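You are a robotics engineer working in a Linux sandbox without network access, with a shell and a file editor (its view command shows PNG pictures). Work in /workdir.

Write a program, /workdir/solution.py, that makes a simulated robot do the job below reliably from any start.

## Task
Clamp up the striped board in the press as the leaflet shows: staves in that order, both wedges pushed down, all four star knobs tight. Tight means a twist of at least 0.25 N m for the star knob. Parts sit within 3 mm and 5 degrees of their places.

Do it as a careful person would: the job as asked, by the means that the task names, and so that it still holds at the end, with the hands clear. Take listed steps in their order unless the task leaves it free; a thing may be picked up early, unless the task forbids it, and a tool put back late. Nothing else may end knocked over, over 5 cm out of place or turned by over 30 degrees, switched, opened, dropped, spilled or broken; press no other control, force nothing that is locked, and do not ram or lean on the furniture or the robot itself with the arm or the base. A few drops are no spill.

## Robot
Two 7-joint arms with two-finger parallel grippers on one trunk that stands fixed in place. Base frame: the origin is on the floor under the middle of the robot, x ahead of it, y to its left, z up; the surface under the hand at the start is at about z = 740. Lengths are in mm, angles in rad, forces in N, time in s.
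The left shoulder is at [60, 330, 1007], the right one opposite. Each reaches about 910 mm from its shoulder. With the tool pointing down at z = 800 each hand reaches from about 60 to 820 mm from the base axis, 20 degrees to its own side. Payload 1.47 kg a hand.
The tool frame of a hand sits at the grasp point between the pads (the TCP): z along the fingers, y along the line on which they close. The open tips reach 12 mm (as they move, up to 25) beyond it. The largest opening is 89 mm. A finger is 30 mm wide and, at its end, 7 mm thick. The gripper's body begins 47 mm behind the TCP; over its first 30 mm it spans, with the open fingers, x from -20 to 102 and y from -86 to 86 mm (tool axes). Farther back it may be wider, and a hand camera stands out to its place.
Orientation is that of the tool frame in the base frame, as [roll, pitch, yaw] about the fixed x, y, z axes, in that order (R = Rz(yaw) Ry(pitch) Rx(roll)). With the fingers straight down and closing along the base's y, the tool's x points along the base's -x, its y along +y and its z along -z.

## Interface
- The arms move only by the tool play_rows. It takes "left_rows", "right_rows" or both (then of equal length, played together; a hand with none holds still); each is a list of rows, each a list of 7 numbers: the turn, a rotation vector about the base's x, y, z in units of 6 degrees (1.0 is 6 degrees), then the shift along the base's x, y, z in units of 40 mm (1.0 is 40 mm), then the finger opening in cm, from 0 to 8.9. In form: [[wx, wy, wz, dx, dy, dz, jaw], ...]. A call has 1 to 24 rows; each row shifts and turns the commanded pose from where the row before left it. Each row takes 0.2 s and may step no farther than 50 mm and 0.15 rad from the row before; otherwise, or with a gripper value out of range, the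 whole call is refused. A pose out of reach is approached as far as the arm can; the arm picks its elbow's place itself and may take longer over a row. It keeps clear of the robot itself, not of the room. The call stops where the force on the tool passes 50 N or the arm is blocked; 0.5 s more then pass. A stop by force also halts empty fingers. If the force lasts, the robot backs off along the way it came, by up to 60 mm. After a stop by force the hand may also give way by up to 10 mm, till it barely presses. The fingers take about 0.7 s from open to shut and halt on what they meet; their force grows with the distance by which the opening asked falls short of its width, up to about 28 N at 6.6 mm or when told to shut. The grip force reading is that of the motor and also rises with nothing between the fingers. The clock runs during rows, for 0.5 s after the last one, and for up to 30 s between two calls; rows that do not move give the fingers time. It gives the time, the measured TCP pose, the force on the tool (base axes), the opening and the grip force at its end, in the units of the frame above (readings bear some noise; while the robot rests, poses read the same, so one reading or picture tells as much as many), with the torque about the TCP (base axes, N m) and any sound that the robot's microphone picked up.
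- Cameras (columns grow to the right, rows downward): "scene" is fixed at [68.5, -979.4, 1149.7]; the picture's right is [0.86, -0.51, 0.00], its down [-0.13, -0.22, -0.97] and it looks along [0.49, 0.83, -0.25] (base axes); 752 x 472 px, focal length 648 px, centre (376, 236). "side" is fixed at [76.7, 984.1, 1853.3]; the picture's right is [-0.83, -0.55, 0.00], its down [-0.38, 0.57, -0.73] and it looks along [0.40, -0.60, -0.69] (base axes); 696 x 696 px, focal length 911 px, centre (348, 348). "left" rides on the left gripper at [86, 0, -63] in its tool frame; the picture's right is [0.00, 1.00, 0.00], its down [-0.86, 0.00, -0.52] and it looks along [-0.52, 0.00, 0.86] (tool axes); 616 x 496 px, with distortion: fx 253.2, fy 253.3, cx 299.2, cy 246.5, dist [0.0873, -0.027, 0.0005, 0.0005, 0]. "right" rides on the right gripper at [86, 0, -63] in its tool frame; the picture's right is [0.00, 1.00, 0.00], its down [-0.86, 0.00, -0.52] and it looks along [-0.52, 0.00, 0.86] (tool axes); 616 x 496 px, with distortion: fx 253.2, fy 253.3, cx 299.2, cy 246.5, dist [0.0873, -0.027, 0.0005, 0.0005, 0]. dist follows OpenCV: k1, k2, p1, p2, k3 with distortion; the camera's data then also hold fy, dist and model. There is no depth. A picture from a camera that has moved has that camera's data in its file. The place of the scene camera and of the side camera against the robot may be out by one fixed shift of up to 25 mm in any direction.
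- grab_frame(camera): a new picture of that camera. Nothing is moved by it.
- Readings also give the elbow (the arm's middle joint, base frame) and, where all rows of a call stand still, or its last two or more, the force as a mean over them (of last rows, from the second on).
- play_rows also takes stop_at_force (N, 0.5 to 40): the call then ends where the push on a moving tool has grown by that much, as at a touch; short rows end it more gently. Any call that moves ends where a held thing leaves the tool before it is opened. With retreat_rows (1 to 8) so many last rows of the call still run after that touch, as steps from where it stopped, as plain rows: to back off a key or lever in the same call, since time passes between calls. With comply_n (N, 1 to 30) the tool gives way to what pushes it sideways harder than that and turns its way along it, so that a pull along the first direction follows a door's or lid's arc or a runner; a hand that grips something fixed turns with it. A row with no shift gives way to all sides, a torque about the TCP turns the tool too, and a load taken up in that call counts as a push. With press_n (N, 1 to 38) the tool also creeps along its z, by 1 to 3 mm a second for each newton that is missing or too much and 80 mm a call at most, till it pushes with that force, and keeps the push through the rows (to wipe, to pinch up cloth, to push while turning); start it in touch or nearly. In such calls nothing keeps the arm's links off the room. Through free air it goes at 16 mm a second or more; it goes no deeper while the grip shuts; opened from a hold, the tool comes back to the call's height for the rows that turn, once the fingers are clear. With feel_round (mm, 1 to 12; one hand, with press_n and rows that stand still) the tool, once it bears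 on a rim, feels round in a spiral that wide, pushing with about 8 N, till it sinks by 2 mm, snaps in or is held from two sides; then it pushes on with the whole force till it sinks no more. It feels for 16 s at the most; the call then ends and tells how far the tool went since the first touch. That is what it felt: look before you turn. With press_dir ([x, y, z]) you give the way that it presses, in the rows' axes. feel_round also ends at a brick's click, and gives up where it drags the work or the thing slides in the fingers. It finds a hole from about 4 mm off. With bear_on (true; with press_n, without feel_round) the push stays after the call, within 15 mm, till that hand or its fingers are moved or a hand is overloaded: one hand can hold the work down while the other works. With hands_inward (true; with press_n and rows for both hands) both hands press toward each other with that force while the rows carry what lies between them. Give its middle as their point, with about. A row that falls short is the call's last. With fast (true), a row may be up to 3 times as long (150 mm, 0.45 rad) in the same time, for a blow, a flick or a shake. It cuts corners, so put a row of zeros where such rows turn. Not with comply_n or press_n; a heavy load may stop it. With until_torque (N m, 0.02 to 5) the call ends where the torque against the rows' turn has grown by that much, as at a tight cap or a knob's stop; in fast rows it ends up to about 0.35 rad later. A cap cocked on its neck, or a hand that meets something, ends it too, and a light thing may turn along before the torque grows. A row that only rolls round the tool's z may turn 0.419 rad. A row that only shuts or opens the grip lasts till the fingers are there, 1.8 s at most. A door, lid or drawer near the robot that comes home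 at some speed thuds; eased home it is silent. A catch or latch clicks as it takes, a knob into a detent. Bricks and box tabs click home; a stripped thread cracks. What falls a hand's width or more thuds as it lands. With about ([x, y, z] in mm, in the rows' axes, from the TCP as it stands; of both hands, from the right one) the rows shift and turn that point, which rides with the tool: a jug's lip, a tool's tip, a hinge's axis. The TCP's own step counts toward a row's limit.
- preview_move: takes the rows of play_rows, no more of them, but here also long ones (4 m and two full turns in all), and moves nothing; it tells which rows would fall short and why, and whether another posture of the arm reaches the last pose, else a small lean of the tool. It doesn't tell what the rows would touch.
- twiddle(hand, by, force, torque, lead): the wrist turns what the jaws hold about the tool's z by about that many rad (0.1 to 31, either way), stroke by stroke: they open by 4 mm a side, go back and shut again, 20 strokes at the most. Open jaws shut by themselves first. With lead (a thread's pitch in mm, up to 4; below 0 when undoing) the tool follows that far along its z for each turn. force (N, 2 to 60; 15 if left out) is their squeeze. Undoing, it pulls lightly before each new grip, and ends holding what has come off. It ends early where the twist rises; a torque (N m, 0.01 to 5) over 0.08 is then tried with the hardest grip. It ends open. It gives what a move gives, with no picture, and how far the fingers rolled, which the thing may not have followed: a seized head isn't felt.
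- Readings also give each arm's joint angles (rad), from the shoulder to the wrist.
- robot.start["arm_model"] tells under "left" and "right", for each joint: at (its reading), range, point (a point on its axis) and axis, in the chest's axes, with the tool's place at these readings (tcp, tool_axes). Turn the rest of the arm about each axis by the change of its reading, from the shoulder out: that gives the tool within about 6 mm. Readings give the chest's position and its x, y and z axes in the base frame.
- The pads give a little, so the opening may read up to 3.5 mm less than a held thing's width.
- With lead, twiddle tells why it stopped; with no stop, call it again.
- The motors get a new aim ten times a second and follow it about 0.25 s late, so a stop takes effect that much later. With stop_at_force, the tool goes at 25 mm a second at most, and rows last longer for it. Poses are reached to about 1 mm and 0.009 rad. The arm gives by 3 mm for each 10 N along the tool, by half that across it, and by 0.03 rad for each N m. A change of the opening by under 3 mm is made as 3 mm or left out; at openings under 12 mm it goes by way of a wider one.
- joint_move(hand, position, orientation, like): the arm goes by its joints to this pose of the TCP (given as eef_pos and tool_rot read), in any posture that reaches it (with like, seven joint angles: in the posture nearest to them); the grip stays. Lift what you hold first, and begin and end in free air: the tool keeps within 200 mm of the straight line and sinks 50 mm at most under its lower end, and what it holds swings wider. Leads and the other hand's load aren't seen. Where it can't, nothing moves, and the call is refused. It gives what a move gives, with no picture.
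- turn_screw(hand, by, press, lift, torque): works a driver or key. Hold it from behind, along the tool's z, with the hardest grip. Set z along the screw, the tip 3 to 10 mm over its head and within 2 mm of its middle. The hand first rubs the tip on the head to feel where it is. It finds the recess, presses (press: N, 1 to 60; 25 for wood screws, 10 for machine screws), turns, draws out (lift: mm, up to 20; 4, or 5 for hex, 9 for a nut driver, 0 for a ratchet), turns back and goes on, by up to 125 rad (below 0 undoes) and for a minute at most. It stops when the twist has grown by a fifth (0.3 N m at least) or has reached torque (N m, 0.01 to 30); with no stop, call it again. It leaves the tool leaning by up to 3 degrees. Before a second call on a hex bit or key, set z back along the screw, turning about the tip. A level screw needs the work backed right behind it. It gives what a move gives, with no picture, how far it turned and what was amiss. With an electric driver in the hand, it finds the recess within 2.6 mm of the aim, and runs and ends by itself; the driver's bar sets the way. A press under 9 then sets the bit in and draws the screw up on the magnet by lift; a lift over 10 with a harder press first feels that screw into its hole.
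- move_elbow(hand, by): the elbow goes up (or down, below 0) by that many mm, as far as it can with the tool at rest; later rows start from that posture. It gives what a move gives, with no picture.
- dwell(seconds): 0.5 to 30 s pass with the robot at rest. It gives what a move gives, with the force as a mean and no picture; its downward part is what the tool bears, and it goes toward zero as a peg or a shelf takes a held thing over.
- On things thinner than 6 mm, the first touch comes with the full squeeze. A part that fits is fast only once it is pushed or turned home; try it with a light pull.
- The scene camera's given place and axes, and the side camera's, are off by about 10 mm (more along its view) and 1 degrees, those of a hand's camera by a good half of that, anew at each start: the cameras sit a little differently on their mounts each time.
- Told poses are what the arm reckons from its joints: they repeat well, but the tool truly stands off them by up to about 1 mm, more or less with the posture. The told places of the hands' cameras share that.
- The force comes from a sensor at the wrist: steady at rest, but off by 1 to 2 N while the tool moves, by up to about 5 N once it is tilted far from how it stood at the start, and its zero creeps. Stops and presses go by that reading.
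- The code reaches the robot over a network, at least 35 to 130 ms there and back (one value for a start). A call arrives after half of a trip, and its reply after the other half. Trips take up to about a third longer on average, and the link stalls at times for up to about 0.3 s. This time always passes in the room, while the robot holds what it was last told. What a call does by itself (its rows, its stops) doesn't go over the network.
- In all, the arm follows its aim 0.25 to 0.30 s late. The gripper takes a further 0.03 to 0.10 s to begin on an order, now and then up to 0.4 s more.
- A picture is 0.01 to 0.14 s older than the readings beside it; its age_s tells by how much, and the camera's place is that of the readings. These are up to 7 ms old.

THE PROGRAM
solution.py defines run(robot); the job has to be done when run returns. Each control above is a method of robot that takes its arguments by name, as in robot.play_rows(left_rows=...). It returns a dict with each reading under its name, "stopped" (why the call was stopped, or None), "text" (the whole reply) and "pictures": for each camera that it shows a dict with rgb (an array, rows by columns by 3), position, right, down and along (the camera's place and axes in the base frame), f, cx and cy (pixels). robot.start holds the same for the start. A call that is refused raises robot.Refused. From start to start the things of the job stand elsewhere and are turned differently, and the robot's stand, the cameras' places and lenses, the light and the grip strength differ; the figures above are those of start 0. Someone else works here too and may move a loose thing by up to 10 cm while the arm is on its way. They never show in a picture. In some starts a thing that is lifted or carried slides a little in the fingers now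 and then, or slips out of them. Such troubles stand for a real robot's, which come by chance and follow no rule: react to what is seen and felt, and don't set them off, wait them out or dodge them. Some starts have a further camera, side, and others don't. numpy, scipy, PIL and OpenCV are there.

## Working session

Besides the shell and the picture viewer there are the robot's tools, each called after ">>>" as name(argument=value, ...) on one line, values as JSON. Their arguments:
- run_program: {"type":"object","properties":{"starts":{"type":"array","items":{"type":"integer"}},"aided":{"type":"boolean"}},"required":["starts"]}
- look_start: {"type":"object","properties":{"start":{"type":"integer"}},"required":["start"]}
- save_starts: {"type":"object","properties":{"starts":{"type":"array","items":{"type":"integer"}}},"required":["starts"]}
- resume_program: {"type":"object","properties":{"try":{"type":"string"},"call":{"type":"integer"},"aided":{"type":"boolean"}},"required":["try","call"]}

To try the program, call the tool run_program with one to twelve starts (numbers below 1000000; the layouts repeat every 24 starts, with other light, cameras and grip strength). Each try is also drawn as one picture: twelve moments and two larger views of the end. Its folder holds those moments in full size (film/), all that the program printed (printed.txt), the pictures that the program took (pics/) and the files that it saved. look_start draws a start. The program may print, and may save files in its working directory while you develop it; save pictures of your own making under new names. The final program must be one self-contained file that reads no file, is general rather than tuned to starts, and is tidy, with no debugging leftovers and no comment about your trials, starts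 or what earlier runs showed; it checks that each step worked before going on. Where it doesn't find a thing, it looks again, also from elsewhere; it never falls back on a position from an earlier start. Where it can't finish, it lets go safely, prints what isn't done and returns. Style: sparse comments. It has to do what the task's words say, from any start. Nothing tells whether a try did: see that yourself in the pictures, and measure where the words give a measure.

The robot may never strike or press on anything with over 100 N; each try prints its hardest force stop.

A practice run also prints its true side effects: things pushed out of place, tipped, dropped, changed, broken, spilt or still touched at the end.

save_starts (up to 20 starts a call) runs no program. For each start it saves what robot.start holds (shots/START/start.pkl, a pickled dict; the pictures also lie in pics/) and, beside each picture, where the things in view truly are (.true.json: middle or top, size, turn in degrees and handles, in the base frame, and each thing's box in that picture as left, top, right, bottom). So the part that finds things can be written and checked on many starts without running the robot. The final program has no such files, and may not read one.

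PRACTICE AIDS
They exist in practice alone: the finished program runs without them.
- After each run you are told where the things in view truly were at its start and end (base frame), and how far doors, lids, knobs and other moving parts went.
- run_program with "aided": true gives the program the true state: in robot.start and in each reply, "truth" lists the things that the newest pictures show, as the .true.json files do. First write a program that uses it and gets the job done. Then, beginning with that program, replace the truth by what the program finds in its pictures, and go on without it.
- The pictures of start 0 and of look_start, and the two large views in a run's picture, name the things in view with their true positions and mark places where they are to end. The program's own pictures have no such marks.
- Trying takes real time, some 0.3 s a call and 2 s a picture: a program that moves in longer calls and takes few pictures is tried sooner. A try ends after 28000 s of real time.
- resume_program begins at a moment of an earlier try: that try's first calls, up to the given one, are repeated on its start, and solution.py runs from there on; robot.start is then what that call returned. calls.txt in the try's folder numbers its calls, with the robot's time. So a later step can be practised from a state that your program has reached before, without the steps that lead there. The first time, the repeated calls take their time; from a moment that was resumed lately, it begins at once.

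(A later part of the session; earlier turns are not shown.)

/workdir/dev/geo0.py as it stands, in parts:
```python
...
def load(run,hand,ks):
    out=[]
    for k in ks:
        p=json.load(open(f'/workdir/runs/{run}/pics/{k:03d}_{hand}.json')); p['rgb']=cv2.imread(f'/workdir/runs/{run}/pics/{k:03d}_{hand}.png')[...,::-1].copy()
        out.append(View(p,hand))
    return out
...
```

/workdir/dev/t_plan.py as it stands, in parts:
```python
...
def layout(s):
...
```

```bash
cd /workdir; cat src/b_vis.py
```

```text
from a_geo import *
# ---------------------------------------------------------------- pictures

CAMERA = flat(86, 0, -63, pi / 2) @ turned(-rad(31.05), 0, 0)  # in the tool frame
CELL = 2.5
GRID_X, GRID_Y = np.meshgrid(np.arange(200, 1120, CELL), np.arange(-720, 860, CELL), indexing="ij")


def slopes(layer, blur):
    return np.dstack(np.gradient(cv2.GaussianBlur(np.float32(layer), (0, 0), blur)))


class Eye:
    """What is known of one hand camera: how it sits on its mount, and the table's hue in its pictures."""

    def __init__(self):
        self.mount, self.doubt, self.grey = CAMERA, 14, None


class View:
    def __init__(self, picture, eye, tool, gap):
        self.eye, self.tool, self.gap = eye, tool, gap
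        self.image = cv2.GaussianBlur(picture["rgb"].astype(np.float32), (0, 0), 0.7)
        self.focal = np.array([picture["f"], picture.get("fy", picture["f"])])
        self.centre = np.array([picture["cx"], picture["cy"]])
        self.lens = np.array(picture.get("dist", np.zeros(5)))
        self.refresh()

    def refresh(self):
        self.pose = self.tool @ self.eye.mount
        self.maps, self.layers, self.uphill = {}, None, None
        fingers = self.outline(hand_shape(self.gap).corners, inv(self.eye.mount))
        size = 2 * self.eye.doubt + 1
        self.free = 1 - cv2.dilate(fingers, np.ones((size, size), np.uint8))

    def pixels(self, X):
        """Points in the camera's frame to pixels."""
        z = np.maximum(X[..., 2], 1e-3)
        x, y = X[..., 0] / z, X[..., 1] / z
        r = np.minimum(x * x + y * y, 3.0)
        k1, k2, p1, p2, k3 = self.lens
        gain = 1 + r * (k1 + r * (k2 + r * k3))
        bent = np.stack([x * gain + 2 * p1 * x * y + p2 * (r + 2 * x * x),
                         y * gain + p1 * (r + 2 * y * y) + 2 * p2 * x * y], -1)
        return np.clip(bent * self.focal + self.centre, -5000, 5000)

    def outline(self, bodies, to_camera, corner=0, size=None):
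        mask = np.zeros(size or self.image.shape[:2], np.uint8)
        for corners in bodies:
            X = apply(to_camera, corners)
            if X[:, 2].min() > 5:
                cv2.fillConvexPoly(mask, cv2.convexHull(np.round((self.pixels(X) - corner) * 16).astype(np.int32)), 1, shift=4)
        return mask

    def lookalikes(self, kind, things):
        """The pixels taken up by known things that could pass for one of the kind."""
        bodies = [apply(thing.pose, thing.kind.corners) for thing in things if thing.kind is kind]
        for thing in things if kind.name in ("ash", "walnut") else ():
            if thing.kind in (PRESS, HOLDER):
                bodies += [apply(thing.pose, corners) for corners in thing.kind.shape.corners[thing.kind is PRESS:]]
        return cv2.dilate(self.outline(bodies, inv(self.pose)), np.ones((3, 3), np.uint8))

    def from_above(self, layer, z):
        """A layer of the picture on the grid, as if all that it shows lay at the height z."""
        if z not in self.maps:
            X = apply(inv(self.pose), np.stack([GRID_X, GRID_Y, np.full(GRID_X.shape, z)], -1))
            uv = self.pixels(X).astype(np.float32)
            uv[np.hypot(X[..., 0], X[..., 1]) > 1.65 * X[..., 2]] = -99
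            self.maps[z] = cv2.convertMaps(uv, None, cv2.CV_16SC2)
        return cv2.remap(layer, *self.maps[z], cv2.INTER_LINEAR)

    def brightening(self):
        """At each sharp edge of the picture, the direction from dark to light."""
        if self.uphill is None:
            slope = slopes(np.log(self.image[..., 1] + 6), 0.3)
            size = norm(slope, axis=2, keepdims=True)
            self.uphill = np.float32(slope * ramp(size, 0.02, 0.08) / (size + 1e-6) * self.free[..., None])
        return self.uphill

    def colour(self, name):
        """How well each pixel matches a colour, judged against the grey of the table."""
        if self.layers is None:
            logs = np.log(np.maximum(self.image, 0) + 6)
            tone = np.dstack([logs[..., 0] - logs[..., 1], logs[..., 2] - logs[..., 1], logs.max(2)])
            seen = self.from_above(self.free * np.float32(1), TABLE) > 0.99
            seen &= (GRID_X > 300) & (GRID_X < 850) & (abs(GRID_Y - 80) < 480)
            tones = self.from_above(tone, TABLE)[seen]
            if self.eye.grey is None:
                self.eye.grey = np.median(tones, 0)
            like = tones[abs(tones - self.eye.grey)[:, :2].max(1) < 0.04]
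            grey = np.median(like, 0) if len(like) > 300 else self.eye.grey
            r, b, v = np.moveaxis(tone - grey.astype(np.float32), 2, 0)
            v = np.where(v > 0, v / np.clip((np.log(261) - grey[2]) / 0.25, 0.4, 1), v)  # little is brighter than a glaring table
            self.layers = dict(tone=(r, b, v, ramp(self.image.max(2), 244, 253) * ramp(v, 0.04, 0.12)))
        if name not in self.layers:
            self.layers[name] = (COLOURS[name](*self.layers["tone"]) * self.free).astype(np.float32)
        return self.layers[name]


COLOURS = {  # from log red/green, log blue/green, log brightness and glare
    "padauk": lambda r, b, v, g: ramp(r, 0.3, 0.45),
    "walnut": lambda r, b, v, g: ramp(r, 0.1, 0.17) * ramp(r, 0.45, 0.33) * ramp(b, -0.5, -0.35) * ramp(v, 0.2, 0.08),
    "ash": lambda r, b, v, g: ramp(r, 0.24, 0.18) * ramp(b, -0.45, -0.35)
    * np.max([g, ramp(v, 0.1, 0.25) * ramp(r - b, 0, 0.05), ramp(r - b, 0.26, 0.33) * ramp(r + b, 0.03, -0.02)], 0),
    "bar": lambda r, b, v, g: ramp(b - r, 0.2, 0.45),
    "wedge": lambda r, b, v, g: ramp(b + r, -0.25, -0.45) * ramp(r, 0.45, 0.3),
    "knob": lambda r, b, v, g: ramp(v, -0.05, -0.35) * ramp(abs(r - b), 0.3, 0.18),
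    "pine": lambda r, b, v, g: np.maximum(g, ramp(r - b, 0.1, 0.25) * ramp(v, 0.03, 0.2)) * ramp(r, 0.35, 0.25) * ramp(b, -0.6, -0.45),
    "paper": lambda r, b, v, g: ramp(v, 0.08, 0.22) * ramp(abs(r - b), 0.2, 0.1),
    "table": lambda r, b, v, g: ramp(np.hypot(r, b), 0.1, 0.06) * ramp(v, 0.25, 0.15) * ramp(v, -0.6, -0.4),
}


def hidden(solids, eye, X):
    out = np.zeros(len(X), bool)
    for normals, offsets in solids:
        speed = (X - eye) @ normals.T
        with np.errstate(divide="ignore", invalid="ignore"):
            t = (offsets - 0.3 - normals @ eye) / speed
        out |= np.where(speed < 0, t, 0).max(1).clip(0) < np.where(speed > 0, t, 1).min(1)
    return out


def edge_points(shape, view, to_camera, others):
    """Points along the shape's visible edges: (point, pixel, direction in the picture, weight)."""
    eye = inv(to_camera)[:3, 3]
    a, along = shape.ends[:, 0], shape.ends[:, 1] - shape.ends[:, 0]
    ray = eye - a - along / 2
    distance = norm(ray, axis=1)
    ray /= distance[:, None]
    facing = np.einsum("eij,ej->ei", shape.normals, ray)
    sharp = (shape.normals[:, 0] * shape.normals[:, 1]).sum(1) < 0.7
    shown = np.where(sharp, facing.max(1) > 0.05, facing.prod(1) < 0)
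    span = norm(np.cross(along, ray), axis=1) * view.focal[0] / distance / 5
    count = np.where(shown, np.clip(np.round(span), 1, 60), 0).astype(int)
    e = np.repeat(np.arange(len(count)), count)
    t = (np.arange(len(e)) - np.repeat(np.cumsum(count) - count, count) + 0.5) / count[e]
    X = a[e] + along[e] * t[:, None]
    seen = apply(to_camera, X)
    uv = view.pixels(seen)
    size = np.array(view.free.shape[::-1])
    cell = np.clip(uv, 0, size - 1).astype(int)
    ok = (uv > 4).all(1) & (uv < size - 5).all(1) & ((view.free[cell[:, 1], cell[:, 0]] > 0) | (shape is PADS))
    ok &= (seen[:, 2] > 20) & (np.hypot(seen[:, 0], seen[:, 1]) < 1.65 * seen[:, 2])
    ok[ok] = ~hidden(shape.solids, eye, X[ok])
    for thing in others:
        local = inv(thing.pose) @ view.pose
        ok[ok] = ~hidden(thing.kind.shape.solids, local[:3, 3], apply(local, seen[ok]))
    e, X, uv = e[ok], X[ok], uv[ok]
    tangent = view.pixels(apply(to_camera, X + 0.1 * along[e] / norm(along[e], axis=1)[:, None])) - uv
    tangent /= norm(tangent, axis=1)[:, None] + 1e-9
    return X, uv, tangent, np.minimum(span[e] / count[e], 1) * shape.weights[e]


def nearest_edges(view, uv, tangent, reach):
    """Looks across each edge point for the picture's edge: (direction, offset, strength from 0 to 1)."""
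    across = np.c_[-tangent[:, 1], tangent[:, 0]]
    steps = np.arange(-reach - 1.5, reach + 1.6, 0.5)
    profile = 0
    for side in (-1.5, 0, 1.5):
        line = ((uv + side * tangent)[:, None] + steps[:, None] * across[:, None]).astype(np.float32)
        profile = profile + cv2.remap(view.image, line, None, cv2.INTER_CUBIC, borderMode=cv2.BORDER_REPLICATE) / 3
    slope, steps = norm(profile[:, 2:] - profile[:, :-2], axis=2), steps[2:-2]
    before, here, after = slope[:, :-2], slope[:, 1:-1], slope[:, 2:]
    merit = ((here >= before) & (here > after)) * np.minimum(here, 25) * np.exp(-0.5 * (steps / (0.6 * reach)) ** 2)
    best = np.arange(len(uv)), merit.argmax(1)
    found = merit[best] > 0
    bend = np.minimum(before[best] - 2 * here[best] + after[best], -1e-6)
    offset = steps[best[1]] + found * 0.25 * (before[best] - after[best]) / bend
    return across, offset, found * ramp(here[best], 3, 12)


def fit_edges(shapes, views, to_cameras, sigma, reaches, others=(), seeds=None):
    """Finds the parameters x, about 0 within sigma, for which to_cameras(x) lays each shape on its view's edges.

    Returns x, the share of the visible edges that the pictures bear out, and how much edge is visible.
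    """
    sigma = np.array(sigma, float)
    x, axes = np.zeros(len(sigma)), np.eye(len(sigma))[sigma > 0]
    stiffness = 1 / sigma[sigma > 0] ** 2
    for reach in reaches:
        matches = []
        for i, (shape, view, C) in enumerate(zip(shapes, views, seeds or to_cameras(x))):
            X, uv, tangent, weight = edge_points(shape, view, C, others)
            if len(X):
                across, offset, strength = nearest_edges(view, uv, tangent, reach)
                matches.append((i, X, across, uv + across * offset[:, None], weight, strength))
        if not matches:
            return x, 0.0, 0.0

        def misses(y):
            C = to_cameras(y)
            return np.concatenate([((views[i].pixels(apply(C[i], X)) - goal) * across).sum(1)
                                   for i, X, across, goal, _, _ in matches])

        weight, strength = (np.concatenate([m[k] for m in matches]) for k in (4, 5))
        miss = misses(x)
        slope = np.array([(misses(x + 0.01 * axis) - miss) / 0.01 for axis in axes]).T
        left = np.zeros(len(miss)) if seeds else miss
        for _ in range(6):
            w = weight * strength / (1 + (left / max(0.5, reach / 4)) ** 2) ** 2
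            step = -np.linalg.solve((slope.T * w) @ slope + np.diag(stiffness), (slope.T * w) @ miss + stiffness * (axes @ x))
            left = miss + slope @ step
        x, seeds = x + step @ axes, None
    return x, float((weight * ramp(strength, 0, 0.4) * ramp(abs(left), 1.5, 0.7)).sum() / weight.sum()), float(weight.sum())


ON_TABLE = (15, 15, 0, 0, 0, 20)


def refit(kind, pose, views, others=(), sigma=ON_TABLE, reaches=(8, 6, 4, 3, 2), axes=np.eye(3)):
    """Returns the fitted pose, its support from 0 to 1, and how much edge is visible. Sigma is along the axes."""
    centre = frame(axes, pose[:3, 3])
    rest, cameras = inv(centre) @ pose, [inv(view.pose) @ centre for view in views]
    x, support, amount = fit_edges([kind.shape] * len(views), views, lambda x: [C @ nudge(x) @ rest for C in cameras],
                                   sigma, reaches, others)
    return centre @ nudge(x) @ rest, support, amount


def colour_map(views, name, z, kind=None, known=()):
    """The colour on the grid as the views agree on it, leaving out what the known things account for."""
    total, weight = 0, 0
    for view in views:
        x, y, height = view.pose[:3, 3] - (0, 0, z)
        near = (height ** 2 / ((GRID_X - x) ** 2 + (GRID_Y - y) ** 2 + height ** 2)) ** 2
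        layer = view.colour(name) * (1 - view.lookalikes(kind, known) if kind else 1)
        total = total + near * view.from_above(layer, z)
        weight = weight + near * view.from_above(view.free * np.float32(1), z)
    return (total / np.maximum(weight, 1e-6)).astype(np.float32)


def ground_cells(points):
    """The grid cells under the convex hull of the points."""
    xy = (points[:, :2] - (GRID_X[0, 0], GRID_Y[0, 0])) / CELL
    return cv2.fillConvexPoly(np.zeros(GRID_X.shape, np.uint8), cv2.convexHull(np.round(xy[:, ::-1]).astype(np.int32)), 1)


def footprint(kind, pose, grow=0):
    size = 2 * int(grow / CELL) + 1
    return cv2.dilate(ground_cells(apply(pose, kind.corners)), cv2.getStructuringElement(cv2.MORPH_ELLIPSE, (size, size))) > 0


def height_map(things):
    heights = np.full(GRID_X.shape, TABLE, np.float32)
    for thing in things:
        for corners in thing.kind.shape.corners:
            corners = apply(thing.pose, corners)
            heights = np.maximum(heights, ground_cells(corners) * np.float32(corners[:, 2].max()))
    return heights


def sample(layer, places, border):
    return cv2.remap(layer, np.float32(places.reshape(len(places), -1, 2)), None, cv2.INTER_LINEAR, borderValue=border).reshape(places.shape[:-1])


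def height_over(ground, X):
    return X[..., 2] - sample(ground, (X[..., 1::-1] - (GRID_Y[0, 0], GRID_X[0, 0])) / CELL, TABLE)


def stencil(patches, yaw):
    """A filter from rectangles (x0, x1, y0, y1, weight), turned about the origin; later ones cover earlier ones.

    With a yaw of None, x is the distance from the origin.
    """
    n = int(max(np.hypot(max(map(abs, p[:2])), max(map(abs, p[2:4]))) for p in patches) / CELL) + 1
    gx, gy = np.mgrid[-n:n + 1, -n:n + 1] * CELL
    x, y = (np.hypot(gx, gy), 0 * gx) if yaw is None else apply(flat(0, 0, 0, -yaw), np.dstack([gx, gy, gx])).transpose(2, 0, 1)[:2]
    out = np.zeros(x.shape, np.float32)
    for x0, x1, y0, y1, weight in patches:
        out[(x >= x0) & (x <= x1) & (y >= y0) & (y <= y1)] = weight
    return np.maximum(out, 0) / np.maximum(out, 0).sum() - np.minimum(out, 0) / min(np.minimum(out, 0).sum(), -1) * 0.7


def matches(layer, patches, yaws, count, least, apart):
    """The best places (x, y, yaw) for a stencil on a layer of the grid."""
    best, turn = np.full(layer.shape, -1, np.float32), np.zeros(layer.shape)
    for yaw in yaws:
        score = cv2.filter2D(layer, -1, stencil(patches, yaw), borderType=cv2.BORDER_CONSTANT)
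        turn[score > best] = yaw or 0
        best = np.maximum(best, score)
    places = []
    while len(places) < count and best.max() > least:
        cell = np.unravel_index(best.argmax(), best.shape)
        x, y, yaw = GRID_X[cell], GRID_Y[cell], turn[cell]
        places.append((x, y, yaw))
        dx, dy = GRID_X - x, GRID_Y - y
        best[(abs(dx * np.cos(yaw) + dy * np.sin(yaw)) < apart[0]) & (abs(dy * np.cos(yaw) - dx * np.sin(yaw)) < apart[1])] = -1
    return places


PRESS_STENCIL = [(-220, 44, -149, 149, -1), (0, 30, -135, 135, 1), (-142, 0, -135, -112, 1), (-142, 0, 112, 135, 1),
                 (-204, -164, -62, -22, 1), (-204, -164, 22, 62, 1)]


def find_press(views, near=None):
    layer = colour_map(views, "pine", TABLE + 33)
    yaws, places = rad(np.arange(-40, 41, 5)), []
    if near is not None:
        layer, yaws = layer * footprint(PRESS, near, 45), [heading(near[:3, 0])]
        places = [(*near[:2, 3], *yaws)]
    places += matches(layer, PRESS_STENCIL, yaws, 5 if near is None else 1, 0.1, (20, 20))
    fits = [refit(PRESS, flat(x, y, TABLE, yaw), views, sigma=(15, 15, 6, 1, 1, 5), reaches=(10, 8, 6, 4, 3, 2)) for x, y, yaw in places]
    pose, support, _ = max(fits, key=lambda fit: fit[1], default=(None, 0, 0))
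    return pose if support > 0.4 else None


def calibrate(views, seen):
    """Fits a camera's mount and the press together. Seen holds the press's pose as each view shows it."""
    eye, press = views[0].eye, mean_on_table(seen)
    seeds = [inv(view.pose) @ pose for view, pose in zip(views, seen)]

    def to_cameras(x):
        from_tool, slack = inv(eye.mount @ nudge(x[6:])), x[12:].reshape(-1, 3)  # the tool stands a little off its reading
        return ([from_tool @ inv(view.tool) @ frame(p=off) @ press @ nudge(x) for view, off in zip(views, slack)]
                + [from_tool] * len(views))

    sigma = (30, 30, 0, 0, 0, 10) + (6, 6, 6, 1, 1, 1) + (0.2, 0.2, 0.2) * len(views)
    for shapes in ([PRESS.shape], [PRESS.shape, PADS]):
        shapes = [shape for shape in shapes for _ in views]
        x, support, _ = fit_edges(shapes, views * 2, to_cameras, sigma, (4, 5, 4, 3, 2), seeds=seeds)
        press, seeds = press @ nudge(x), None
        eye.mount, eye.doubt = eye.mount @ nudge(x[6:]), 3
    return press, support


def find_table(views, press):
    """The grid cells of the table top."""
    grey = (colour_map(views, "table", TABLE) > 0.5) | footprint(PRESS, press, 10)
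    grey = cv2.morphologyEx(grey.astype(np.uint8), cv2.MORPH_OPEN, np.ones((5, 5), np.uint8))
    labels = cv2.connectedComponents(grey)[1]
    top = labels == np.median(labels[footprint(PRESS, press)])
    mask = np.zeros_like(grey)
    return (cv2.fillConvexPoly(mask, cv2.convexHull(cv2.findNonZero(top.astype(np.uint8))), 1) > 0) & (GRID_X > 245)


def find_leaflet(views, press):
    layer = colour_map(views, "paper", TABLE) * (GRID_X > press[0, 3] + 40)
    places = matches(layer, [(-20, 40, -240, 240, -1), (0, 40, -210, 210, 1)], rad(np.arange(-30, 31, 2)), 4, 0.1, (15, 30))
    fits = [refit(LEAFLET, flat(x, y, TABLE, yaw), views, sigma=(15, 30, 0, 0, 0, 5), reaches=(14, 10, 8, 6, 4, 3, 2))
            for x, y, yaw in places]
    pose, support, _ = max(fits, key=lambda fit: fit[1], default=(None, 0, 0))
    return pose if support > 0.4 else None


def colour_match(kind, pose, views, others):
    """How much of the thing's outline has its colour, less how much of that colour lies just outside."""
    inside, outside = [np.zeros(0)], [np.zeros(0)]
    for view in views:
        to_camera = inv(view.pose)
        body = view.outline(kind.shape.corners, to_camera @ pose)
        if body.any():
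            rim = cv2.dilate(body, np.ones((9, 9), np.uint8)) > cv2.dilate(body, np.ones((3, 3), np.uint8))
            clear = view.free > view.lookalikes(kind, others)
            colour = view.colour("pine" if kind is HOLDER else kind.name)
            inside.append(colour[(body > 0) & clear])
            outside.append(colour[rim & clear])
    inside, outside = np.concatenate(inside), np.concatenate(outside)
    return inside.sum() / max(len(inside), 20) - outside.sum() / max(len(outside), 20)


def dark_outline(kind, pose, views):
    """How much of the thing's outline is dark against what lies behind it. A glossy thing has no sure colour."""
    dark, length = 0, 20
    for view in views:
        body = view.outline(kind.shape.corners, inv(view.pose) @ pose)
        x, y, width, height = cv2.boundingRect(body)
        box = np.s_[max(y - 5, 0):y + height + 5, max(x - 5, 0):x + width + 5]
        rim = -slopes(body[box], 1) * view.free[box][..., None]
        dark, length = dark + (rim * view.brightening()[box]).sum(), length + norm(rim, axis=2).sum()
    return dark / length


def judge(kind, guesses, views, others, ground=None, **options):
    """Fits each guess and returns the best: (merit from 0 to 1, pose)."""
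    best = (0.0, guesses[0])
    for guess in guesses:
        pose, support, amount = refit(kind, guess, views, others, **options)
        if amount > 6 and support > 0.3:
            merit = 0.6 * support + 0.4 * (dark_outline(kind, pose, views) if kind is KNOB else colour_match(kind, pose, views, others))
            if ground is not None:
                merit -= 0.3 * ramp(height_over(ground, apply(pose, kind.corners)).min(), -3, -9)
            best = max(best, (merit, pose), key=lambda pair: pair[0])
    return best


def showing(views, point, count=3):
    """The views that show a point best."""
    def worth(view):
        X = apply(inv(view.pose), point)
        u, v = view.pixels(X).astype(int)
        height, width = view.free.shape
        return X[2] / (X @ X) if X[2] > 0 and 10 < u < width - 10 and 10 < v < height - 10 and view.free[v, u] else 0

    return [view for view in sorted(views, key=worth, reverse=True)[:count] if worth(view)]


def likely_places(kind, views, area, others, z, count):
    """Places (x, y, yaw) where the kind's colour makes its shape, if its top is at the height z."""
    length, width, _ = 2 * kind.half
    name = "pine" if kind is HOLDER else kind.name
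    if kind is KNOB:
        rings = [(21, 28, 0, 0, -1), (7.5, 15, 0, 0, 1), (0, 5.5, 0, 0, -10)]
        return [place for view in views
                for place in matches(colour_map([view], name, z, kind, others) * area, rings, [None], count + 2, 0.35, (20, 20))]
    patches = [(-length / 2 - 10, length / 2 + 10, -width / 2 - 10, width / 2 + 10, -1),
               (-length / 2, length / 2, -width / 2, width / 2, 1)]
    yaws = rad(np.arange(0, 180, 4)) if length > 100 else [0]
    return matches(colour_map(views, name, z, kind, others) * area, patches, yaws, count + 3, 0.12, (length * 0.75, width * 0.75))


def find_parts(kind, views, area, others, count):
    """Up to count upright things of a kind on an area of the table or, knobs, on their holder; the surest first."""
    floors = [(0, area)] + [(20, footprint(HOLDER, thing.pose)) for thing in others if thing.kind is HOLDER and kind is KNOB]
    found = []
    for rise, floor in floors:
        top, tried = TABLE + rise + (36 if kind is WEDGE else 21), []
        for x, y, yaw in likely_places(kind, views, floor, others, top, count):
            if kind is not KNOB or all(np.hypot(x - a, y - b) > 6 for a, b in tried):
                tried.append((x, y))
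                yaws = rad(np.arange(0, 360, 30)) if kind is WEDGE else rad(np.arange(0, 60, 20)) if kind is KNOB else [yaw]
                guesses = [flat(x, y, rise, a) @ kind.rests[0] for a in yaws]
                found.append(judge(kind, guesses, showing(views, (x, y, top)), others))
    things = []
    for merit, pose in sorted(found, key=lambda pair: -pair[0]):
        seen = showing(views, pose[:3, 3])
        if len(things) < count and merit > kind.sure and colour_match(kind, pose, seen, others + things) > 0.1:
            if all((abs(apply(inv(thing.pose), pose[:3, 3]))[:2] > 1.6 * kind.half[:2]).any() for thing in things):
                things.append(Thing(kind, pose))
                note('found', kind.name, merit, pose, colour_match(kind, pose, seen, others + things[:-1]))
    return things


def likely_poses(kind, views, others, near, radius):
    """Poses of any orientation about a point in which the thing's surface has its colour in all views, the best first."""
    rng, hull = np.random.default_rng(0), ConvexHull(kind.corners)
    faces = kind.corners[hull.simplices]
    areas = norm(np.cross(faces[:, 1] - faces[:, 0], faces[:, 2] - faces[:, 0]), axis=1)
    chosen = rng.choice(len(faces), 90, p=areas / areas.sum())
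    skin, normals = np.einsum("nk,nkj->nj", rng.dirichlet([0.5] * 3, 90), faces[chosen]), hull.equations[chosen, :3]
    heights, unknown = height_map(others), 0.35
    under, beside = cv2.erode(heights, np.ones((3, 3), np.uint8)), cv2.dilate(heights, np.ones((9, 9), np.uint8))
    layers = [cv2.GaussianBlur(np.where(view.free > view.lookalikes(kind, others), view.colour(kind.name), unknown), (0, 0), 1.5)
              for view in views]

    def fitness(X):
        colours = [sample(layer, view.pixels(apply(inv(view.pose), X)), unknown) for view, layer in zip(views, layers)]
        return np.mean(colours, 0) - ramp(height_over(under, X), -1, -8)

    def score(R, p):
        X, weight = skin @ R.transpose(0, 2, 1) + p[:, None], 0.4 + np.maximum(R[:, 2] @ normals.T, 0)
        floating = np.maximum(*(height_over(beside, X[:, end * skin[:, 0] * kind.long >= 0]).min(1) for end in (-1, 1)))
        return (fitness(X) * weight).sum(1) / weight.sum(1) - 0.5 * ramp(floating, 4, 40)

    seeds = rng.uniform((near[0] - radius, near[1] - radius, TABLE + 5), (near[0] + radius, near[1] + radius, TABLE + 95), (400, 500, 3))
    p = seeds.reshape(-1, 3)[np.argsort(-fitness(seeds), axis=None)[:2000]]
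    angles = rng.uniform(-pi, pi, (len(p), 3)) * (1, 0.04 if kind.long else 0.5, 1)
    R = Rotation.from_euler("xyz", angles).as_matrix()
    best = score(R, p)
    for size, keep in ((8, 800), (5, 500), (3, 300), (2, 200), (1, 200)):
        for _ in range(14):
            steps = rng.normal(0, size, (2, len(p), 3)) * (rng.random((2, len(p), 3)) < 0.4)
            p2 = p + np.einsum("nij,nj->ni", R, steps[0] * (3 if kind.long else 1, 1, 1))
            R2 = R @ rotv(steps[1] / np.maximum(np.roll(kind.half, 1), np.roll(kind.half, 2)))
            new = score(R2, p2)
            better = new > best
            R[better], p[better], best[better] = R2[better], p2[better], new[better]
        order = np.argsort(-best)[:keep]
        R, p, best = R[order], p[order], best[order]
    poses = []
    for pose in map(frame, R[best > 0.45], p[best > 0.45]):
        if not any(np.less(kind.apart(pose, other), (8, 0.4)).all() for other in poses):
            poses.append(pose)
    return poses


def knob_poses(views, point, ground):
    """Poses about a point in which a knob's outline is dark against what lies behind it: [(score, pose)]."""
    shifts = np.array(list(product(np.arange(-15, 16, 1.5), repeat=3)))
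    windows = []
    for view in showing(views, point):
        to_camera = inv(view.pose)
        u, v = middle = view.pixels(apply(to_camera, point)).astype(int)
        window = np.pad(view.brightening(), ((80, 80), (80, 80), (0, 0)))[v:v + 161, u:u + 161]
        offsets = np.clip(view.pixels(apply(to_camera, point + shifts)) - middle + 32.5, 0, 64).astype(int)
        windows.append((view, to_camera, middle, window, tuple(offsets.T[::-1])))
    guesses, above = [], height_over(ground, point + shifts)
    for n, spin in product(range(150) if windows else (), (0, pi / 6)):
        pose = flat(*point, 2.4 * n) @ turned(0, np.arccos(1 - n / 74.5), 0) @ flat(0, 0, 0, spin)
        score = -0.3 * ramp(above + (KNOB.corners @ pose[2, :3]).min(), -3, -9)
        for view, to_camera, middle, window, offsets in windows:
            rim = -slopes(view.outline(KNOB.shape.corners, to_camera @ pose, middle - 48, (97, 97)), 1)
            score += cv2.matchTemplate(window, rim / (norm(rim, axis=2).sum() + 1), cv2.TM_CCORR)[offsets] / len(windows)
        guesses.append((score.max(), frame(p=shifts[score.argmax()]) @ pose))
    return guesses


def locate(kind, views, others, near, radius):
    """Finds a thing that may lie any way and on top of others. Returns (merit, pose)."""
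    guesses, points = likely_poses(kind, views, others, near, radius), []
    ground = cv2.erode(height_map(others), np.ones((5, 5), np.uint8))
    if kind is KNOB:
        for pose in guesses:
            points += [pose[:3, 3]] * all(norm(pose[:3, 3] - point) > 18 for point in points)
        scored = [guess for point in points[:5] for guess in knob_poses(views, point, ground)]
        guesses = [pose for _, pose in sorted(scored, key=lambda guess: -guess[0])]
    if not guesses:
        return 0.0, None
    options = dict(ground=ground, sigma=(6, 6, 6, 20, 20, 20), reaches=(5, 4, 3, 2) if kind is KNOB else (8, 6, 5, 4, 3, 2))
    pose = judge(kind, guesses[:24], views, others, **options)[1]
    turns = [np.eye(4), turned(pi / 2, 0, 0)]
    if not kind.long:
        turns = [turned(*w) for w in Rotation.create_group("O").as_rotvec()]
    if kind is KNOB:
        turns = [flat(0, 0, z) @ turned(flip, 0, 0) for z, flip in ((0, 0), (0, pi), (10.5, pi))]
    merit, pose = judge(kind, [pose @ turn for turn in turns], views, others, **options)
    level = judge(kind, [levelled(pose)], views, others, ground, sigma=(4, 4, 4, 0, 0, 10), reaches=(5, 4, 3, 2))
    return level if level[0] > merit - 0.03 and difference(level[1], pose)[1] < 0.25 else (merit, pose)
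```

```bash
cd /workdir; cat dev/t_plan.py; cat dev/main_dev.py; cat dev/ed.py; cat sm.sh lg.sh; cat build.py; cat dev/t_137.py
```

```text
from load import *
import plans
H.f=None
def layout(s):
    job=M.Job(Fake); px=780 if s==14 else 730; py=plans.PY[s]
    job.press=Thing(PRESS,flat(px,py,TABLE)); job.things=[job.press,Thing(LEAFLET,flat(px+85,py,TABLE))]; job.table=(GRID_X>245)&(abs(GRID_Y-py)<620)
    K={'wal':STAVES['walnut'],'ash':STAVES['ash'],'pad':STAVES['padauk'],'blu':BAR,'yel':WEDGE,'sta':KNOB}
    for t in plans.things(s):
        k=K.get(t['name'][:3])
        if k and abs(t['centre'][1])<760:
            a=rad(t['yaw'])+(pi/2 if k is WEDGE or (k is not KNOB and t['size'][1]>t['size'][0]) else 0); job.things.append(Thing(k,flat(*t['centre'],a)))
    L=job.things[1]; L.pose=flat(px+125,py,TABLE)
    while min(clearance([raised(t.pose,20)],t.kind.shape,[L])[0] for t in job.things[2:] if t.at[1]>py)<15 and L.at[1]>py-120: L.pose[1,3]-=10
    kn=job.spare(KNOB); c=np.mean([t.at for t in kn],0); d=min((t.at-kn[0].at for t in kn[1:]),key=norm); a=wrap(heading(d),pi/2)
    job.things.append(Thing(HOLDER,flat(c[0],c[1],750,a)@flat(-47,0,0)))
    return job
if __name__=='__main__':
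  for s in map(int,sys.argv[1:]):
    job=layout(s); print('L',s,len(job.things))
    def do(kind,goals,place):
        for i in range(4):
            t0=time.time(); p=job.choose(job.spare(kind),goals) if job.spare(kind) else None
            if not p and kind is WEDGE and job.spare(kind):
                p=cheapest(map(job.lifting_out,job.spare(kind))); print('   LIFT',p and p.thing.pose[:2,3],p and np.degrees(heading(p.thing.pose[:3,0])).round(),p and p.width)
            if p:
                job.active=p.arm; t=p.thing
                if not p.final or p.cost>9: print('  ',kind.name,p.arm.side,p.final,'%.1f'%p.cost,fmt(p.tool),p.opening,'' if p.final else fmt(p.goals[0][0])[:14],'%.1fs'%(time.time()-t0))
                break
            w,q=job.room_plans(job.spare(kind)); ways=[w] if w else []
            if q: print('   MOVE',q.thing.kind.name,q.thing.at,'%.1fs'%(time.time()-t0)); q.thing.pose=q.goals[0][0]; continue
            if not ways:
                print('  ',kind.name,'NONE',[t.at for t in job.spare(kind)])
                if not job.spare(kind): return
                t=job.spare(kind)[0]; break
            c,arm,t,st,sh=min(ways,key=lambda w:w[0]); print('   DRAG',kind.name,'%.1f'%c,t.at[:2],fmt(st),sh[:2],'%.1fs'%(time.time()-t0)); t.pose=frame(p=sh)@t.pose
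        t.pose=place; t.loose=False; return t
    for n in M.ORDER:
        kind=M.STAVES[n]; w=2*kind.half[1]
        goals=[(job.in_press(-job.packed-g-w/2,0,29,pi/2),g/40) for g in (11,13,18,28,40,55,70,85) if job.packed+g+w<159.5]
        do(kind,goals,job.in_press(-job.packed-w/2,0,29,pi/2)); job.packed+=w
    for s in M.SLOTS: P=job.in_press(-162,s,43); do(M.WEDGE,[(P,0)],P)
    for s in M.BAR_Y: P=job.in_press(-83,s,51); do(M.BAR,[(P,0)],P)
    out=[]
    for x,y in ((-181,-95),(15,-95),(-181,95),(15,95)):
        P=job.in_press(x,y,88); t=do(M.KNOB,[(P,0)],job.in_press(x,y,74))
        if t: a,T,sp=job.arc(t); out.append('%s %.0f t%.0f'%(a.side[0],np.degrees(sp),np.degrees(np.arccos(-T[2,2]))))
    print('   arcs',out)
import sys; sys.path[:0]=['/workdir/src','/workdir/dev']
from harness import *
import e_job as M
RESUME=None; LAST=99; SKIP=(); DROP=0; SEED=0; H.J=False
def run(robot):
    global N; N=int(os.getcwd().split('start')[-1])
    job=H.job=M.Job(start(robot,M)); k0=restore(job,RESUME) if RESUME else 0
    rng=np.random.default_rng(int(abs(robot.start['left_eef_pos'][0]*10+robot.start['right_eef_pos'][1]*100))+SEED)
    for k,(name,step) in enumerate(job.steps()):
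        drop,where=rng.random(),min(rng.random()*1.3,1)
        if k<k0 or k>LAST or any(s in name for s in SKIP): continue
        if k: save(job,k)
        H.limit=H.n+450; H.drop=where if (drop<DROP if not callable(DROP) else DROP(k,name)) else None
        for attempt in range(7):
            note('STEP',k,name)
            try: step(); break
            except (M.Trouble,robot.Refused) as e:
                note('TROUBLE',str(e)); print(k,str(e)[:50],end='; ')
            except Exception: note('EXC',traceback.format_exc()); print('failed in',k,name); return
        else: return
    note('DONE'); print('done')
def sub(path,old,new,count=1):
    s=open(path).read(); assert old in s,(path,old); open(path,'w').write(s.replace(old,new) if count==0 else s.replace(old,new,count))
def between(path,a,b,new):
    s=open(path).read(); i=s.index(a); j=s.index(b,i) if b else len(s); open(path,'w').write(s[:i]+new+s[j:])
G,V,A,P,J=['/workdir/src/'+n+'.py' for n in('a_geo','b_vis','c_arm','d_plan','e_job')]
#!/bin/bash
# usage: sm.sh runprefix width lines : events of each run
for d in /workdir/runs/$1*; do echo "== $(basename $d) $(tail -1 $d/log.txt | cut -c1-40)"; grep -e TROUBLE -e ' EXC' -e Error -e ' located' -e ' drag ' $d/log.txt | grep -v 'slipped out' | sed 's/  */ /g' | cut -c1-${2:-130} | head -${3:-12}; done
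#!/bin/bash
# usage: lg.sh run from to
awk -v a=$2 -v b=$3 '$1+0>=a && $1+0<=b' /workdir/runs/$1/log.txt | grep -v -e ' grab ' -e ' view ' | sed -e "s/stopped in row \([0-9]*\) ([a-z]* hand): the/STOP\1/" -e "s/force on the tool changed by as much as was asked/force/" -e "s/; the commanded pose is now the measured one//" -e "s/stop_at_force/saf/" -e 's/  */ /g' | cut -c1-190
import re,sys
out=[]
for n in ('a_geo','b_vis','c_arm','d_plan','e_job'):
    s=open(f'/workdir/src/{n}.py').read()
    s=re.sub(r'^from \w_\w+ import \*\n','',s,flags=re.M)
    s=re.sub(r'^ *note\(.*\n','',s,flags=re.M)
    out.append(s.rstrip('\n')+'\n')
text='\n\n'.join(out)
assert 'note(' not in text
compile(text,'solution.py','exec')
open(sys.argv[1] if len(sys.argv)>1 else '/workdir/solution.py','w').write(text); print(len(text.split('\n')),'lines')
from load import *
j=world('019_start137',12)
for t in j.things: print(t.kind.name,fmt(t.pose),t.loose)
b=j.spare(BAR)[0]
for arm in j.arms:
    p=Picks(arm,b,j.others(b)); print(arm.side,len(p.costs))
poses,widths,costs=square_grasps(BAR,b.pose)
for o in j.others(b):
    c=clearance(b.pose@poses,hand_shape(37),[o]); print(o.kind.name,c.max().round(1),end='; ')
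print(drags(j.arms,b,j.others(b)))
```

```bash
cd /workdir; cat dev/harness.py; ls runs; df -h . | tail -1
```

```text
import sys,os,glob,pickle,builtins,time,json,traceback,cv2,numpy as np
from scipy.spatial.transform import Rotation
import warnings; warnings.filterwarnings('ignore',message='Gimbal')
np.set_printoptions(precision=1,suppress=True,linewidth=220)
class H: drop=None; job=None; limit=1e9; J=False; f=None; t=0; n=0; truth={}; nview=0; M=None
def fmt(a):
    if isinstance(a,np.ndarray) and a.shape==(4,4):
        if a[2,2]<-0.2 and a[2,3]>700:
            y,s=H.M.yaw_and_swing(a); return '<%.1f %.1f %.1f y%.1f t%.1f>'%(*a[:3,3],np.degrees(y),np.degrees(np.linalg.norm(s)))
        return '<%.1f %.1f %.1f | %.1f %.1f %.1f>'%(*a[:3,3],*Rotation.from_matrix(a[:3,:3]).as_euler('xyz',degrees=True))
    if isinstance(a,(float,np.floating)): return '%.2f'%a
    return str(a)
def note(tag,*a):
    if H.f is None: return
    if tag=='view':
        v,job=a; im=cv2.resize(v.image.clip(0,255).astype(np.uint8)[...,::-1],None,fx=1.5,fy=1.5,interpolation=cv2.INTER_CUBIC)
        for t in job.things:
            X,uv,_,_=H.M.edge_points(t.kind.shape,v,np.linalg.inv(v.pose)@t.pose,[o for o in job.things if o is not t])
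            for p in uv: cv2.circle(im,(int(((p[0]+.5)*1.5-.5)*16),int(((p[1]+.5)*1.5-.5)*16)),12,(255,0,255),-1,cv2.LINE_AA,4)
        cv2.imwrite('v%04d.jpg'%H.n,im); a=('v%04d.jpg'%H.n,)
    print('%4d %6.1f'%(H.n,H.t),tag,*map(fmt,a),file=H.f,flush=True)
builtins.note=note
class Proxy:
    def __init__(s,r): s.r=r; s.start=r.start; s.Refused=r.Refused
    def __getattr__(s,name):
        def call(**kw):
            if H.n>H.limit: raise RuntimeError('step too long')
            key=[k for k in kw if 'rows' in k]
            if H.drop is not None and name=='play_rows' and H.job.held and len(kw[key[0]])>=6 and 'stop_at_force' not in kw:
                rows=kw[key[0]]; k=int(H.drop*len(rows)); H.drop=None
                k=min(k,22); rows=[r[:6]+[8.9 if i>=k else r[6]] for i,r in enumerate((rows+[[0]*7]*2)[:k+2])]
                note('FORCED DROP',k); s.r.play_rows(**{key[0]:rows}); H.n+=1
                r=dict(call(**{key[0]:[[0]*7]})); r['stopped']='held thing left the tool'; return r
            r=getattr(s.r,name)(**kw); H.n+=1; H.t=r.get('time_s',H.t)
            for t in r.get('truth') or []: pass
            if name=='grab_frame':
                H.truth=r.get('truth') or []; print('%4d %6.1f   . grab'%(H.n,H.t),kw['camera'],file=H.f,flush=True)
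                p=r['pictures'][kw['camera']]; pickle.dump(({k:v for k,v in p.items() if k!='rgb'},H.last,H.truth),open('g%04d.pkl'%H.n,'wb')); cv2.imwrite('g%04d.png'%H.n,p['rgb'][...,::-1])
            else:
                H.last={k:v for k,v in r.items() if k not in('pictures','text','truth')}
                h='left' if 'left_rows' in kw or kw.get('hand')=='left' else 'right'; T=np.eye(4); T[:3,:3]=Rotation.from_euler('xyz',r[h+'_tool_rot']).as_matrix(); T[:3,3]=r[h+'_eef_pos']
                extra=[l for l in r['text'].split('\n') if any(w in l for w in('sound','heard','short','microphone'))]
                print('%4d %6.1f   .'%(H.n,H.t),h[0],len(kw.get(h+'_rows',[])),fmt(T),'F',np.array(r[h+'_contact_force']),'T %.2f %.2f %.2f'%tuple(r[h+'_wrist_torque']),'g',r[h+'_finger_gap'],'J'+','.join('%.1f'%q for q in r[h+'_joint angles']) if H.J else '',{k:v for k,v in kw.items() if 'rows' not in k} or '',r['stopped'] or '',*extra,file=H.f,flush=True)
            return r
        return call
def save(job,k):
    names={t.kind:t.kind.name for t in job.things}
    pickle.dump(dict(things=[(t.kind.name,t.pose,t.loose) for t in job.things],table=job.table,packed=job.packed,knobs={s:job.things.index(t) for s,t in job.knobs.items()},eyes=[vars(a.eye) for a in (job.left,job.right)],aims=[(a.aim,a.opening) for a in (job.left,job.right)],bias=[a.bias for a in (job.left,job.right)],active=job.active and job.active.side,n=H.n,k=k),open('state%02d.pkl'%k,'wb'))
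def restore(job,path):
    M=H.M; s=pickle.load(open(path,'rb')); K={k.name:k for k in [*M.STOCK,M.HOLDER,M.PRESS,M.LEAFLET]}
    for n,p,l in s['things']: job.things.append(M.Thing(K[n],p)); job.things[-1].loose=l
    job.press=job.things[0]; job.table=s['table']; job.packed=s['packed']; job.knobs={k:job.things[i] for k,i in s.get('knobs',{}).items()}; H.n=s['n']
    for a,e,(aim,o) in zip(job.arms,s['eyes'],s['aims']): vars(a.eye).update(e); a.aim=aim; a.opening=o
    for a,b in zip(job.arms,s.get('bias',[])): a.bias=b
    job.active={'left':job.left,'right':job.right}.get(s['active']); return s['k']
def start(robot,M):
    H.M=M; H.f=open('log.txt','w'); return Proxy(robot)
003_start2
004_start2
005_start2
006_start2
007_start0
007_start1
007_start3
007_start5
008_start30
008_start31
008_start33
008_start34
008_start35
008_start37
008_start38
008_start42
009_start30
010_start16
010_start5
011_start16
011_start2
011_start21
011_start5
012_start16
012_start21
013_start16
014_start16
015_start16
016_start48
016_start51
016_start53
016_start58
016_start60
016_start61
016_start63
016_start65
017_start58
017_start60
018_start100
018_start107
019_start121
019_start123
019_start129
019_start130
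019_start132
019_start133
019_start134
019_start135
019_start136
019_start137
019_start138
019_start140
021_start137
/dev/vda        252G  4.1G   78G   5% /
```

```bash
cd /workdir/dev; timeout 500 python t_plan.py 13 15 2>&1 | head -50; cat load.py; cat plans.py | head -40
```

```text
L 13 18
   DRAG ash 4.3 [821. 435.] <824.2 435.4 790.5 y7.9 t25.0> [-83.1  34.4] 7.8s
   DRAG bar 41.7 [ 850. -305.] <848.2 -305.1 790.7 y1.8 t35.0> [-25.   0.] 5.4s
   DRAG bar 41.1 [ 825. -305.] <828.2 -304.9 790.5 y1.9 t25.0> [-17.7 -17.7] 5.6s
   DRAG bar 40.5 [ 807.3 -322.7] <815.0 -322.6 789.7 y0.6 t16.0> [-17.7 -17.7] 4.9s
   MOVE knob [ 735. -332.  771.] 5.3s
   arcs ['r 270 t0', 'r 110 t12', 'r 270 t0', 'l 270 t0']
L 15 18
   MOVE ash [752. 380. 751.] 4.4s
   DRAG padauk 4.3 [814. 381.] <817.2 381.2 790.5 y3.9 t25.0> [-83.1  34.4] 6.1s
   LIFT [ 841. -369.] -115.0 33.49726748528319
   wedge right False 14.6 <839.5 -370.5 786.5 y45.0 t40.0> 54.0 <430.0 60.0 76 0.2s
   arcs ['r 270 t0', 'r 100 t20', 'l 270 t0', 'l 270 t0']
from off import *
from harness import *
import e_job as M
from e_job import *
H.M=M
class Fake:
    Refused=KeyError
    start=pickle.load(open('/workdir/shots/0/start.pkl','rb'))
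def rundir(run): return sorted(glob.glob(f'/workdir/runs/{run}*'))[0] if '/' not in run else run
def world(run,k):
    job=M.Job(Fake); restore(job,f'{rundir(run)}/state{k:02d}.pkl'); return job
def view(run,n,job):
    d=rundir(run); p,r,truth=pickle.load(open(f'{d}/g{n:04d}.pkl','rb')); p['rgb']=cv2.imread(f'{d}/g{n:04d}.png')[...,::-1].copy()
    h=min(('left','right'),key=lambda h:norm(np.array(p['position'])-r[h+'_eef_pos']))
    v=View(p,getattr(job,h).eye,frame(Rotation.from_euler('xyz',r[h+'_tool_rot']).as_matrix(),r[h+'_eef_pos']+getattr(job,h).bias),r[h+'_finger_gap']); v.truth=truth; v.hand=h; v.rgb=p['rgb']; return v
def shots(run): return sorted(int(f[-8:-4]) for f in glob.glob(rundir(run)+'/g*.pkl'))
import json,glob,numpy as np,cv2,sys,pickle
sys.path.insert(0,'/workdir'); from mont import mont
PY={**{k:0 for k in (10,12)},**{k:50 for k in (1,2,6,9,13,16,7)},**{k:100 for k in (0,8,11,14,15,18,20,21,23,17)},**{k:150 for k in (3,4,5,19,22)}}
def things(s):
    th={}
    for f in glob.glob(f'/workdir/shots/{s}/pics/*.true.json'):
        for t in json.load(open(f))['things']: th[(t['name'],tuple(t['centre']))]=t
    return list(th.values())
if __name__=='__main__':
  ims=[]
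  for s in range(24):
    im=np.full((330,560,3),200,np.uint8); sc=0.42
    pt=lambda x,y:(int(280-(y-100)*sc),int(325-(x-250)*sc))
    px=780 if s==14 else 730; py=PY[s]
    cv2.rectangle(im,pt(px-208,py-135),pt(px+30,py+135),(110,150,180),-1)
    for sh in (330,-330): cv2.circle(im,pt(60,sh),int(715*sc),(0,120,0),1)
    for t in things(s):
        c=t['centre']; a=np.radians(t['yaw']); R=np.array([[np.cos(a),-np.sin(a)],[np.sin(a),np.cos(a)]]); q=np.array([[-1,-1],[1,-1],[1,1],[-1,1]])*np.array(t['size'][:2])/2@R.T+c[:2]
        n=t['name']; col={'wal':(40,60,90),'ash':(235,250,255),'pad':(50,70,200),'blu':(200,110,40),'yel':(0,210,240),'sta':(20,20,20)}.get(n[:3])
        P=np.array([pt(*p) for p in q])
        if col and abs(c[1])<760: cv2.fillPoly(im,[P],col)
        else: cv2.polylines(im,[P],True,(90,90,90))
        if n[:3]=='yel': cv2.line(im,pt(*c[:2]),pt(*(c[:2]+R[:,1]*45)),(0,0,255),1)
    cv2.putText(im,str(s),(5,20),0,0.7,(0,0,0),2); cv2.rectangle(im,(0,0),(559,329),(0,0,0))
    ims.append(im)
  mont(ims[:12],'/workdir/tmp/plans0.png',3); mont(ims[12:],'/workdir/tmp/plans1.png',3)
  print(sorted(set(t['name'] for s in range(24) for t in things(s) if abs(t['centre'][1])<700)))
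```

```bash
cd /workdir/dev; cat > t_13.py <<'E'
from t_plan import *
job=layout(13)
for t in job.things: print(t.kind.name,fmt(t.pose))
E
timeout 100 python t_13.py; ls ../shots/13/pics
```

```text
press <730.0 50.0 740.0 | 0.0 0.0 0.0>
leaflet <855.0 50.0 740.0 | 0.0 0.0 0.0>
walnut <704.0 338.0 751.0 | 0.0 0.0 -85.0>
ash <821.0 435.0 751.0 | 0.0 0.0 -94.0>
padauk <524.0 433.0 751.0 | 0.0 0.0 -93.0>
walnut <658.0 350.0 751.0 | 0.0 0.0 -90.0>
padauk <428.0 280.0 751.0 | 0.0 0.0 72.0>
ash <593.0 388.0 751.0 | 0.0 0.0 -102.0>
walnut <351.0 -165.0 751.0 | 0.0 0.0 142.0>
wedge <581.0 -129.0 765.0 | 0.0 0.0 -20.0>
bar <850.0 -305.0 751.0 | 0.0 0.0 88.0>
wedge <635.0 -395.0 765.0 | 0.0 0.0 -8.0>
bar <692.0 -190.0 751.0 | 0.0 0.0 5.0>
knob <663.0 -264.0 771.0 | 0.0 0.0 -88.0>
knob <665.0 -334.0 771.0 | 0.0 0.0 -88.0>
knob <733.0 -262.0 771.0 | 0.0 0.0 -88.0>
knob <735.0 -332.0 771.0 | 0.0 0.0 -88.0>
holder <652.0 -299.3 750.0 | 0.0 0.0 1.6>
000_left.json
000_left.png
000_left.true.json
000_right.json
000_right.png
000_right.true.json
000_scene.json
000_scene.png
000_scene.true.json
000_side.json
000_side.png
000_side.true.json
```

View /workdir/shots/13/pics/000_scene.png

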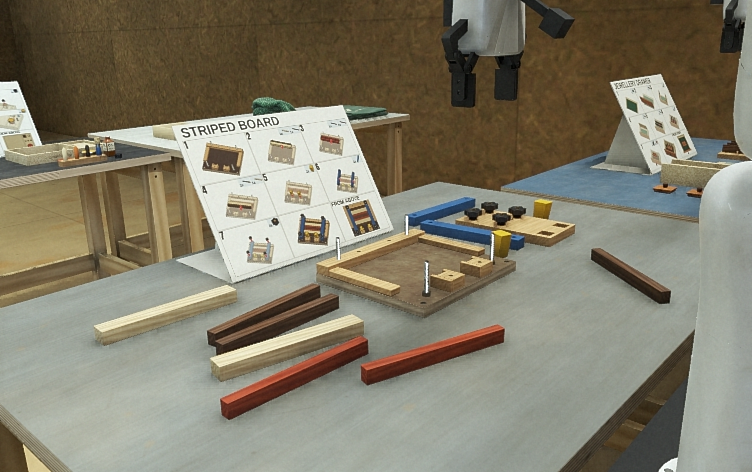

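```bash
cd /workdir/dev; cat > t_tab.py <<'E'
from load import *
for d in sorted(glob.glob('/workdir/runs/019*'))+sorted(glob.glob('/workdir/runs/016*')):
    f=d+'/state01.pkl'
    if os.path.exists(f):
        s=pickle.load(open(f,'rb')); t=s['table']; p=s['things'][0][1]
        rows=[(x,GRID_Y[0][t[int((x-200)/2.5)]]) for x in (400,850)]
        print(d[-12:],p[:2,3].round(),GRID_X[t].min(),GRID_X[t].max(),[(x,y.min()-p[1,3]//1,y.max()-p[1,3]//1) for x,y in rows if len(y)])
E
timeout 100 python t_tab.py | sed 's/np.float64//g'
```

```text
019_start121 [731.  50.] 247.5 1065.0 [(400, (-647.5), (647.5)), (850, (-650.0), (650.0))]
019_start123 [730. 150.] 247.5 1080.0 [(400, (-646.5), (651.0)), (850, (-649.0), (651.0))]
019_start129 [730.  51.] 247.5 1077.5 [(400, (-648.5), (649.0)), (850, (-651.0), (649.0))]
019_start130 [730.   1.] 247.5 1065.0 [(400, (-650.0), (650.0)), (850, (-647.5), (650.0))]
019_start132 [730.   0.] 247.5 1062.5 [(400, (-650.0), (647.5)), (850, (-650.0), (650.0))]
019_start133 [730.  50.] 247.5 1075.0 [(400, (-647.5), (647.5)), (850, (-650.0), (647.5))]
019_start134 [780. 102.] 247.5 1070.0 [(400, (-648.5), (649.0)), (850, (-648.5), (649.0))]
019_start135 [731. 101.] 247.5 1080.0 [(400, (-647.5), (650.0)), (850, (-647.5), (650.0))]
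019_start136 [730.  50.] 247.5 1080.0 [(400, (-649.0), (651.0)), (850, (-654.0), (651.0))]
019_start137 [730.  49.] 247.5 1070.0 [(400, (-646.5), (651.0)), (850, (-646.5), (651.0))]
019_start138 [730. 101.] 247.5 1065.0 [(400, (-650.0), (650.0)), (850, (-650.0), (647.5))]
019_start140 [731.  99.] 247.5 1070.0 [(400, (-649.0), (648.5)), (850, (-649.0), (648.5))]
/016_start48 [730. 100.] 247.5 1072.5 [(400, (-650.0), (650.0)), (850, (-650.0), (650.0))]
/016_start51 [730. 150.] 247.5 1075.0 [(400, (-646.5), (651.0)), (850, (-649.0), (648.5))]
/016_start53 [731. 150.] 247.5 1075.0 [(400, (-649.0), (651.0)), (850, (-649.0), (651.0))]
/016_start58 [732.   0.] 247.5 1067.5 [(400, (-650.0), (650.0)), (850, (-650.0), (650.0))]
/016_start60 [731.   0.] 247.5 1067.5 [(400, (-647.5), (650.0)), (850, (-647.5), (650.0))]
/016_start61 [730.  50.] 247.5 1080.0 [(400, (-646.5), (651.0)), (850, (-646.5), (651.0))]
/016_start63 [730. 100.] 247.5 1075.0 [(400, (-649.0), (651.0)), (850, (-646.5), (651.0))]
/016_start65 [730.  49.] 247.5 1080.0 [(400, (-646.5), (651.0)), (850, (-646.5), (651.0))]
```

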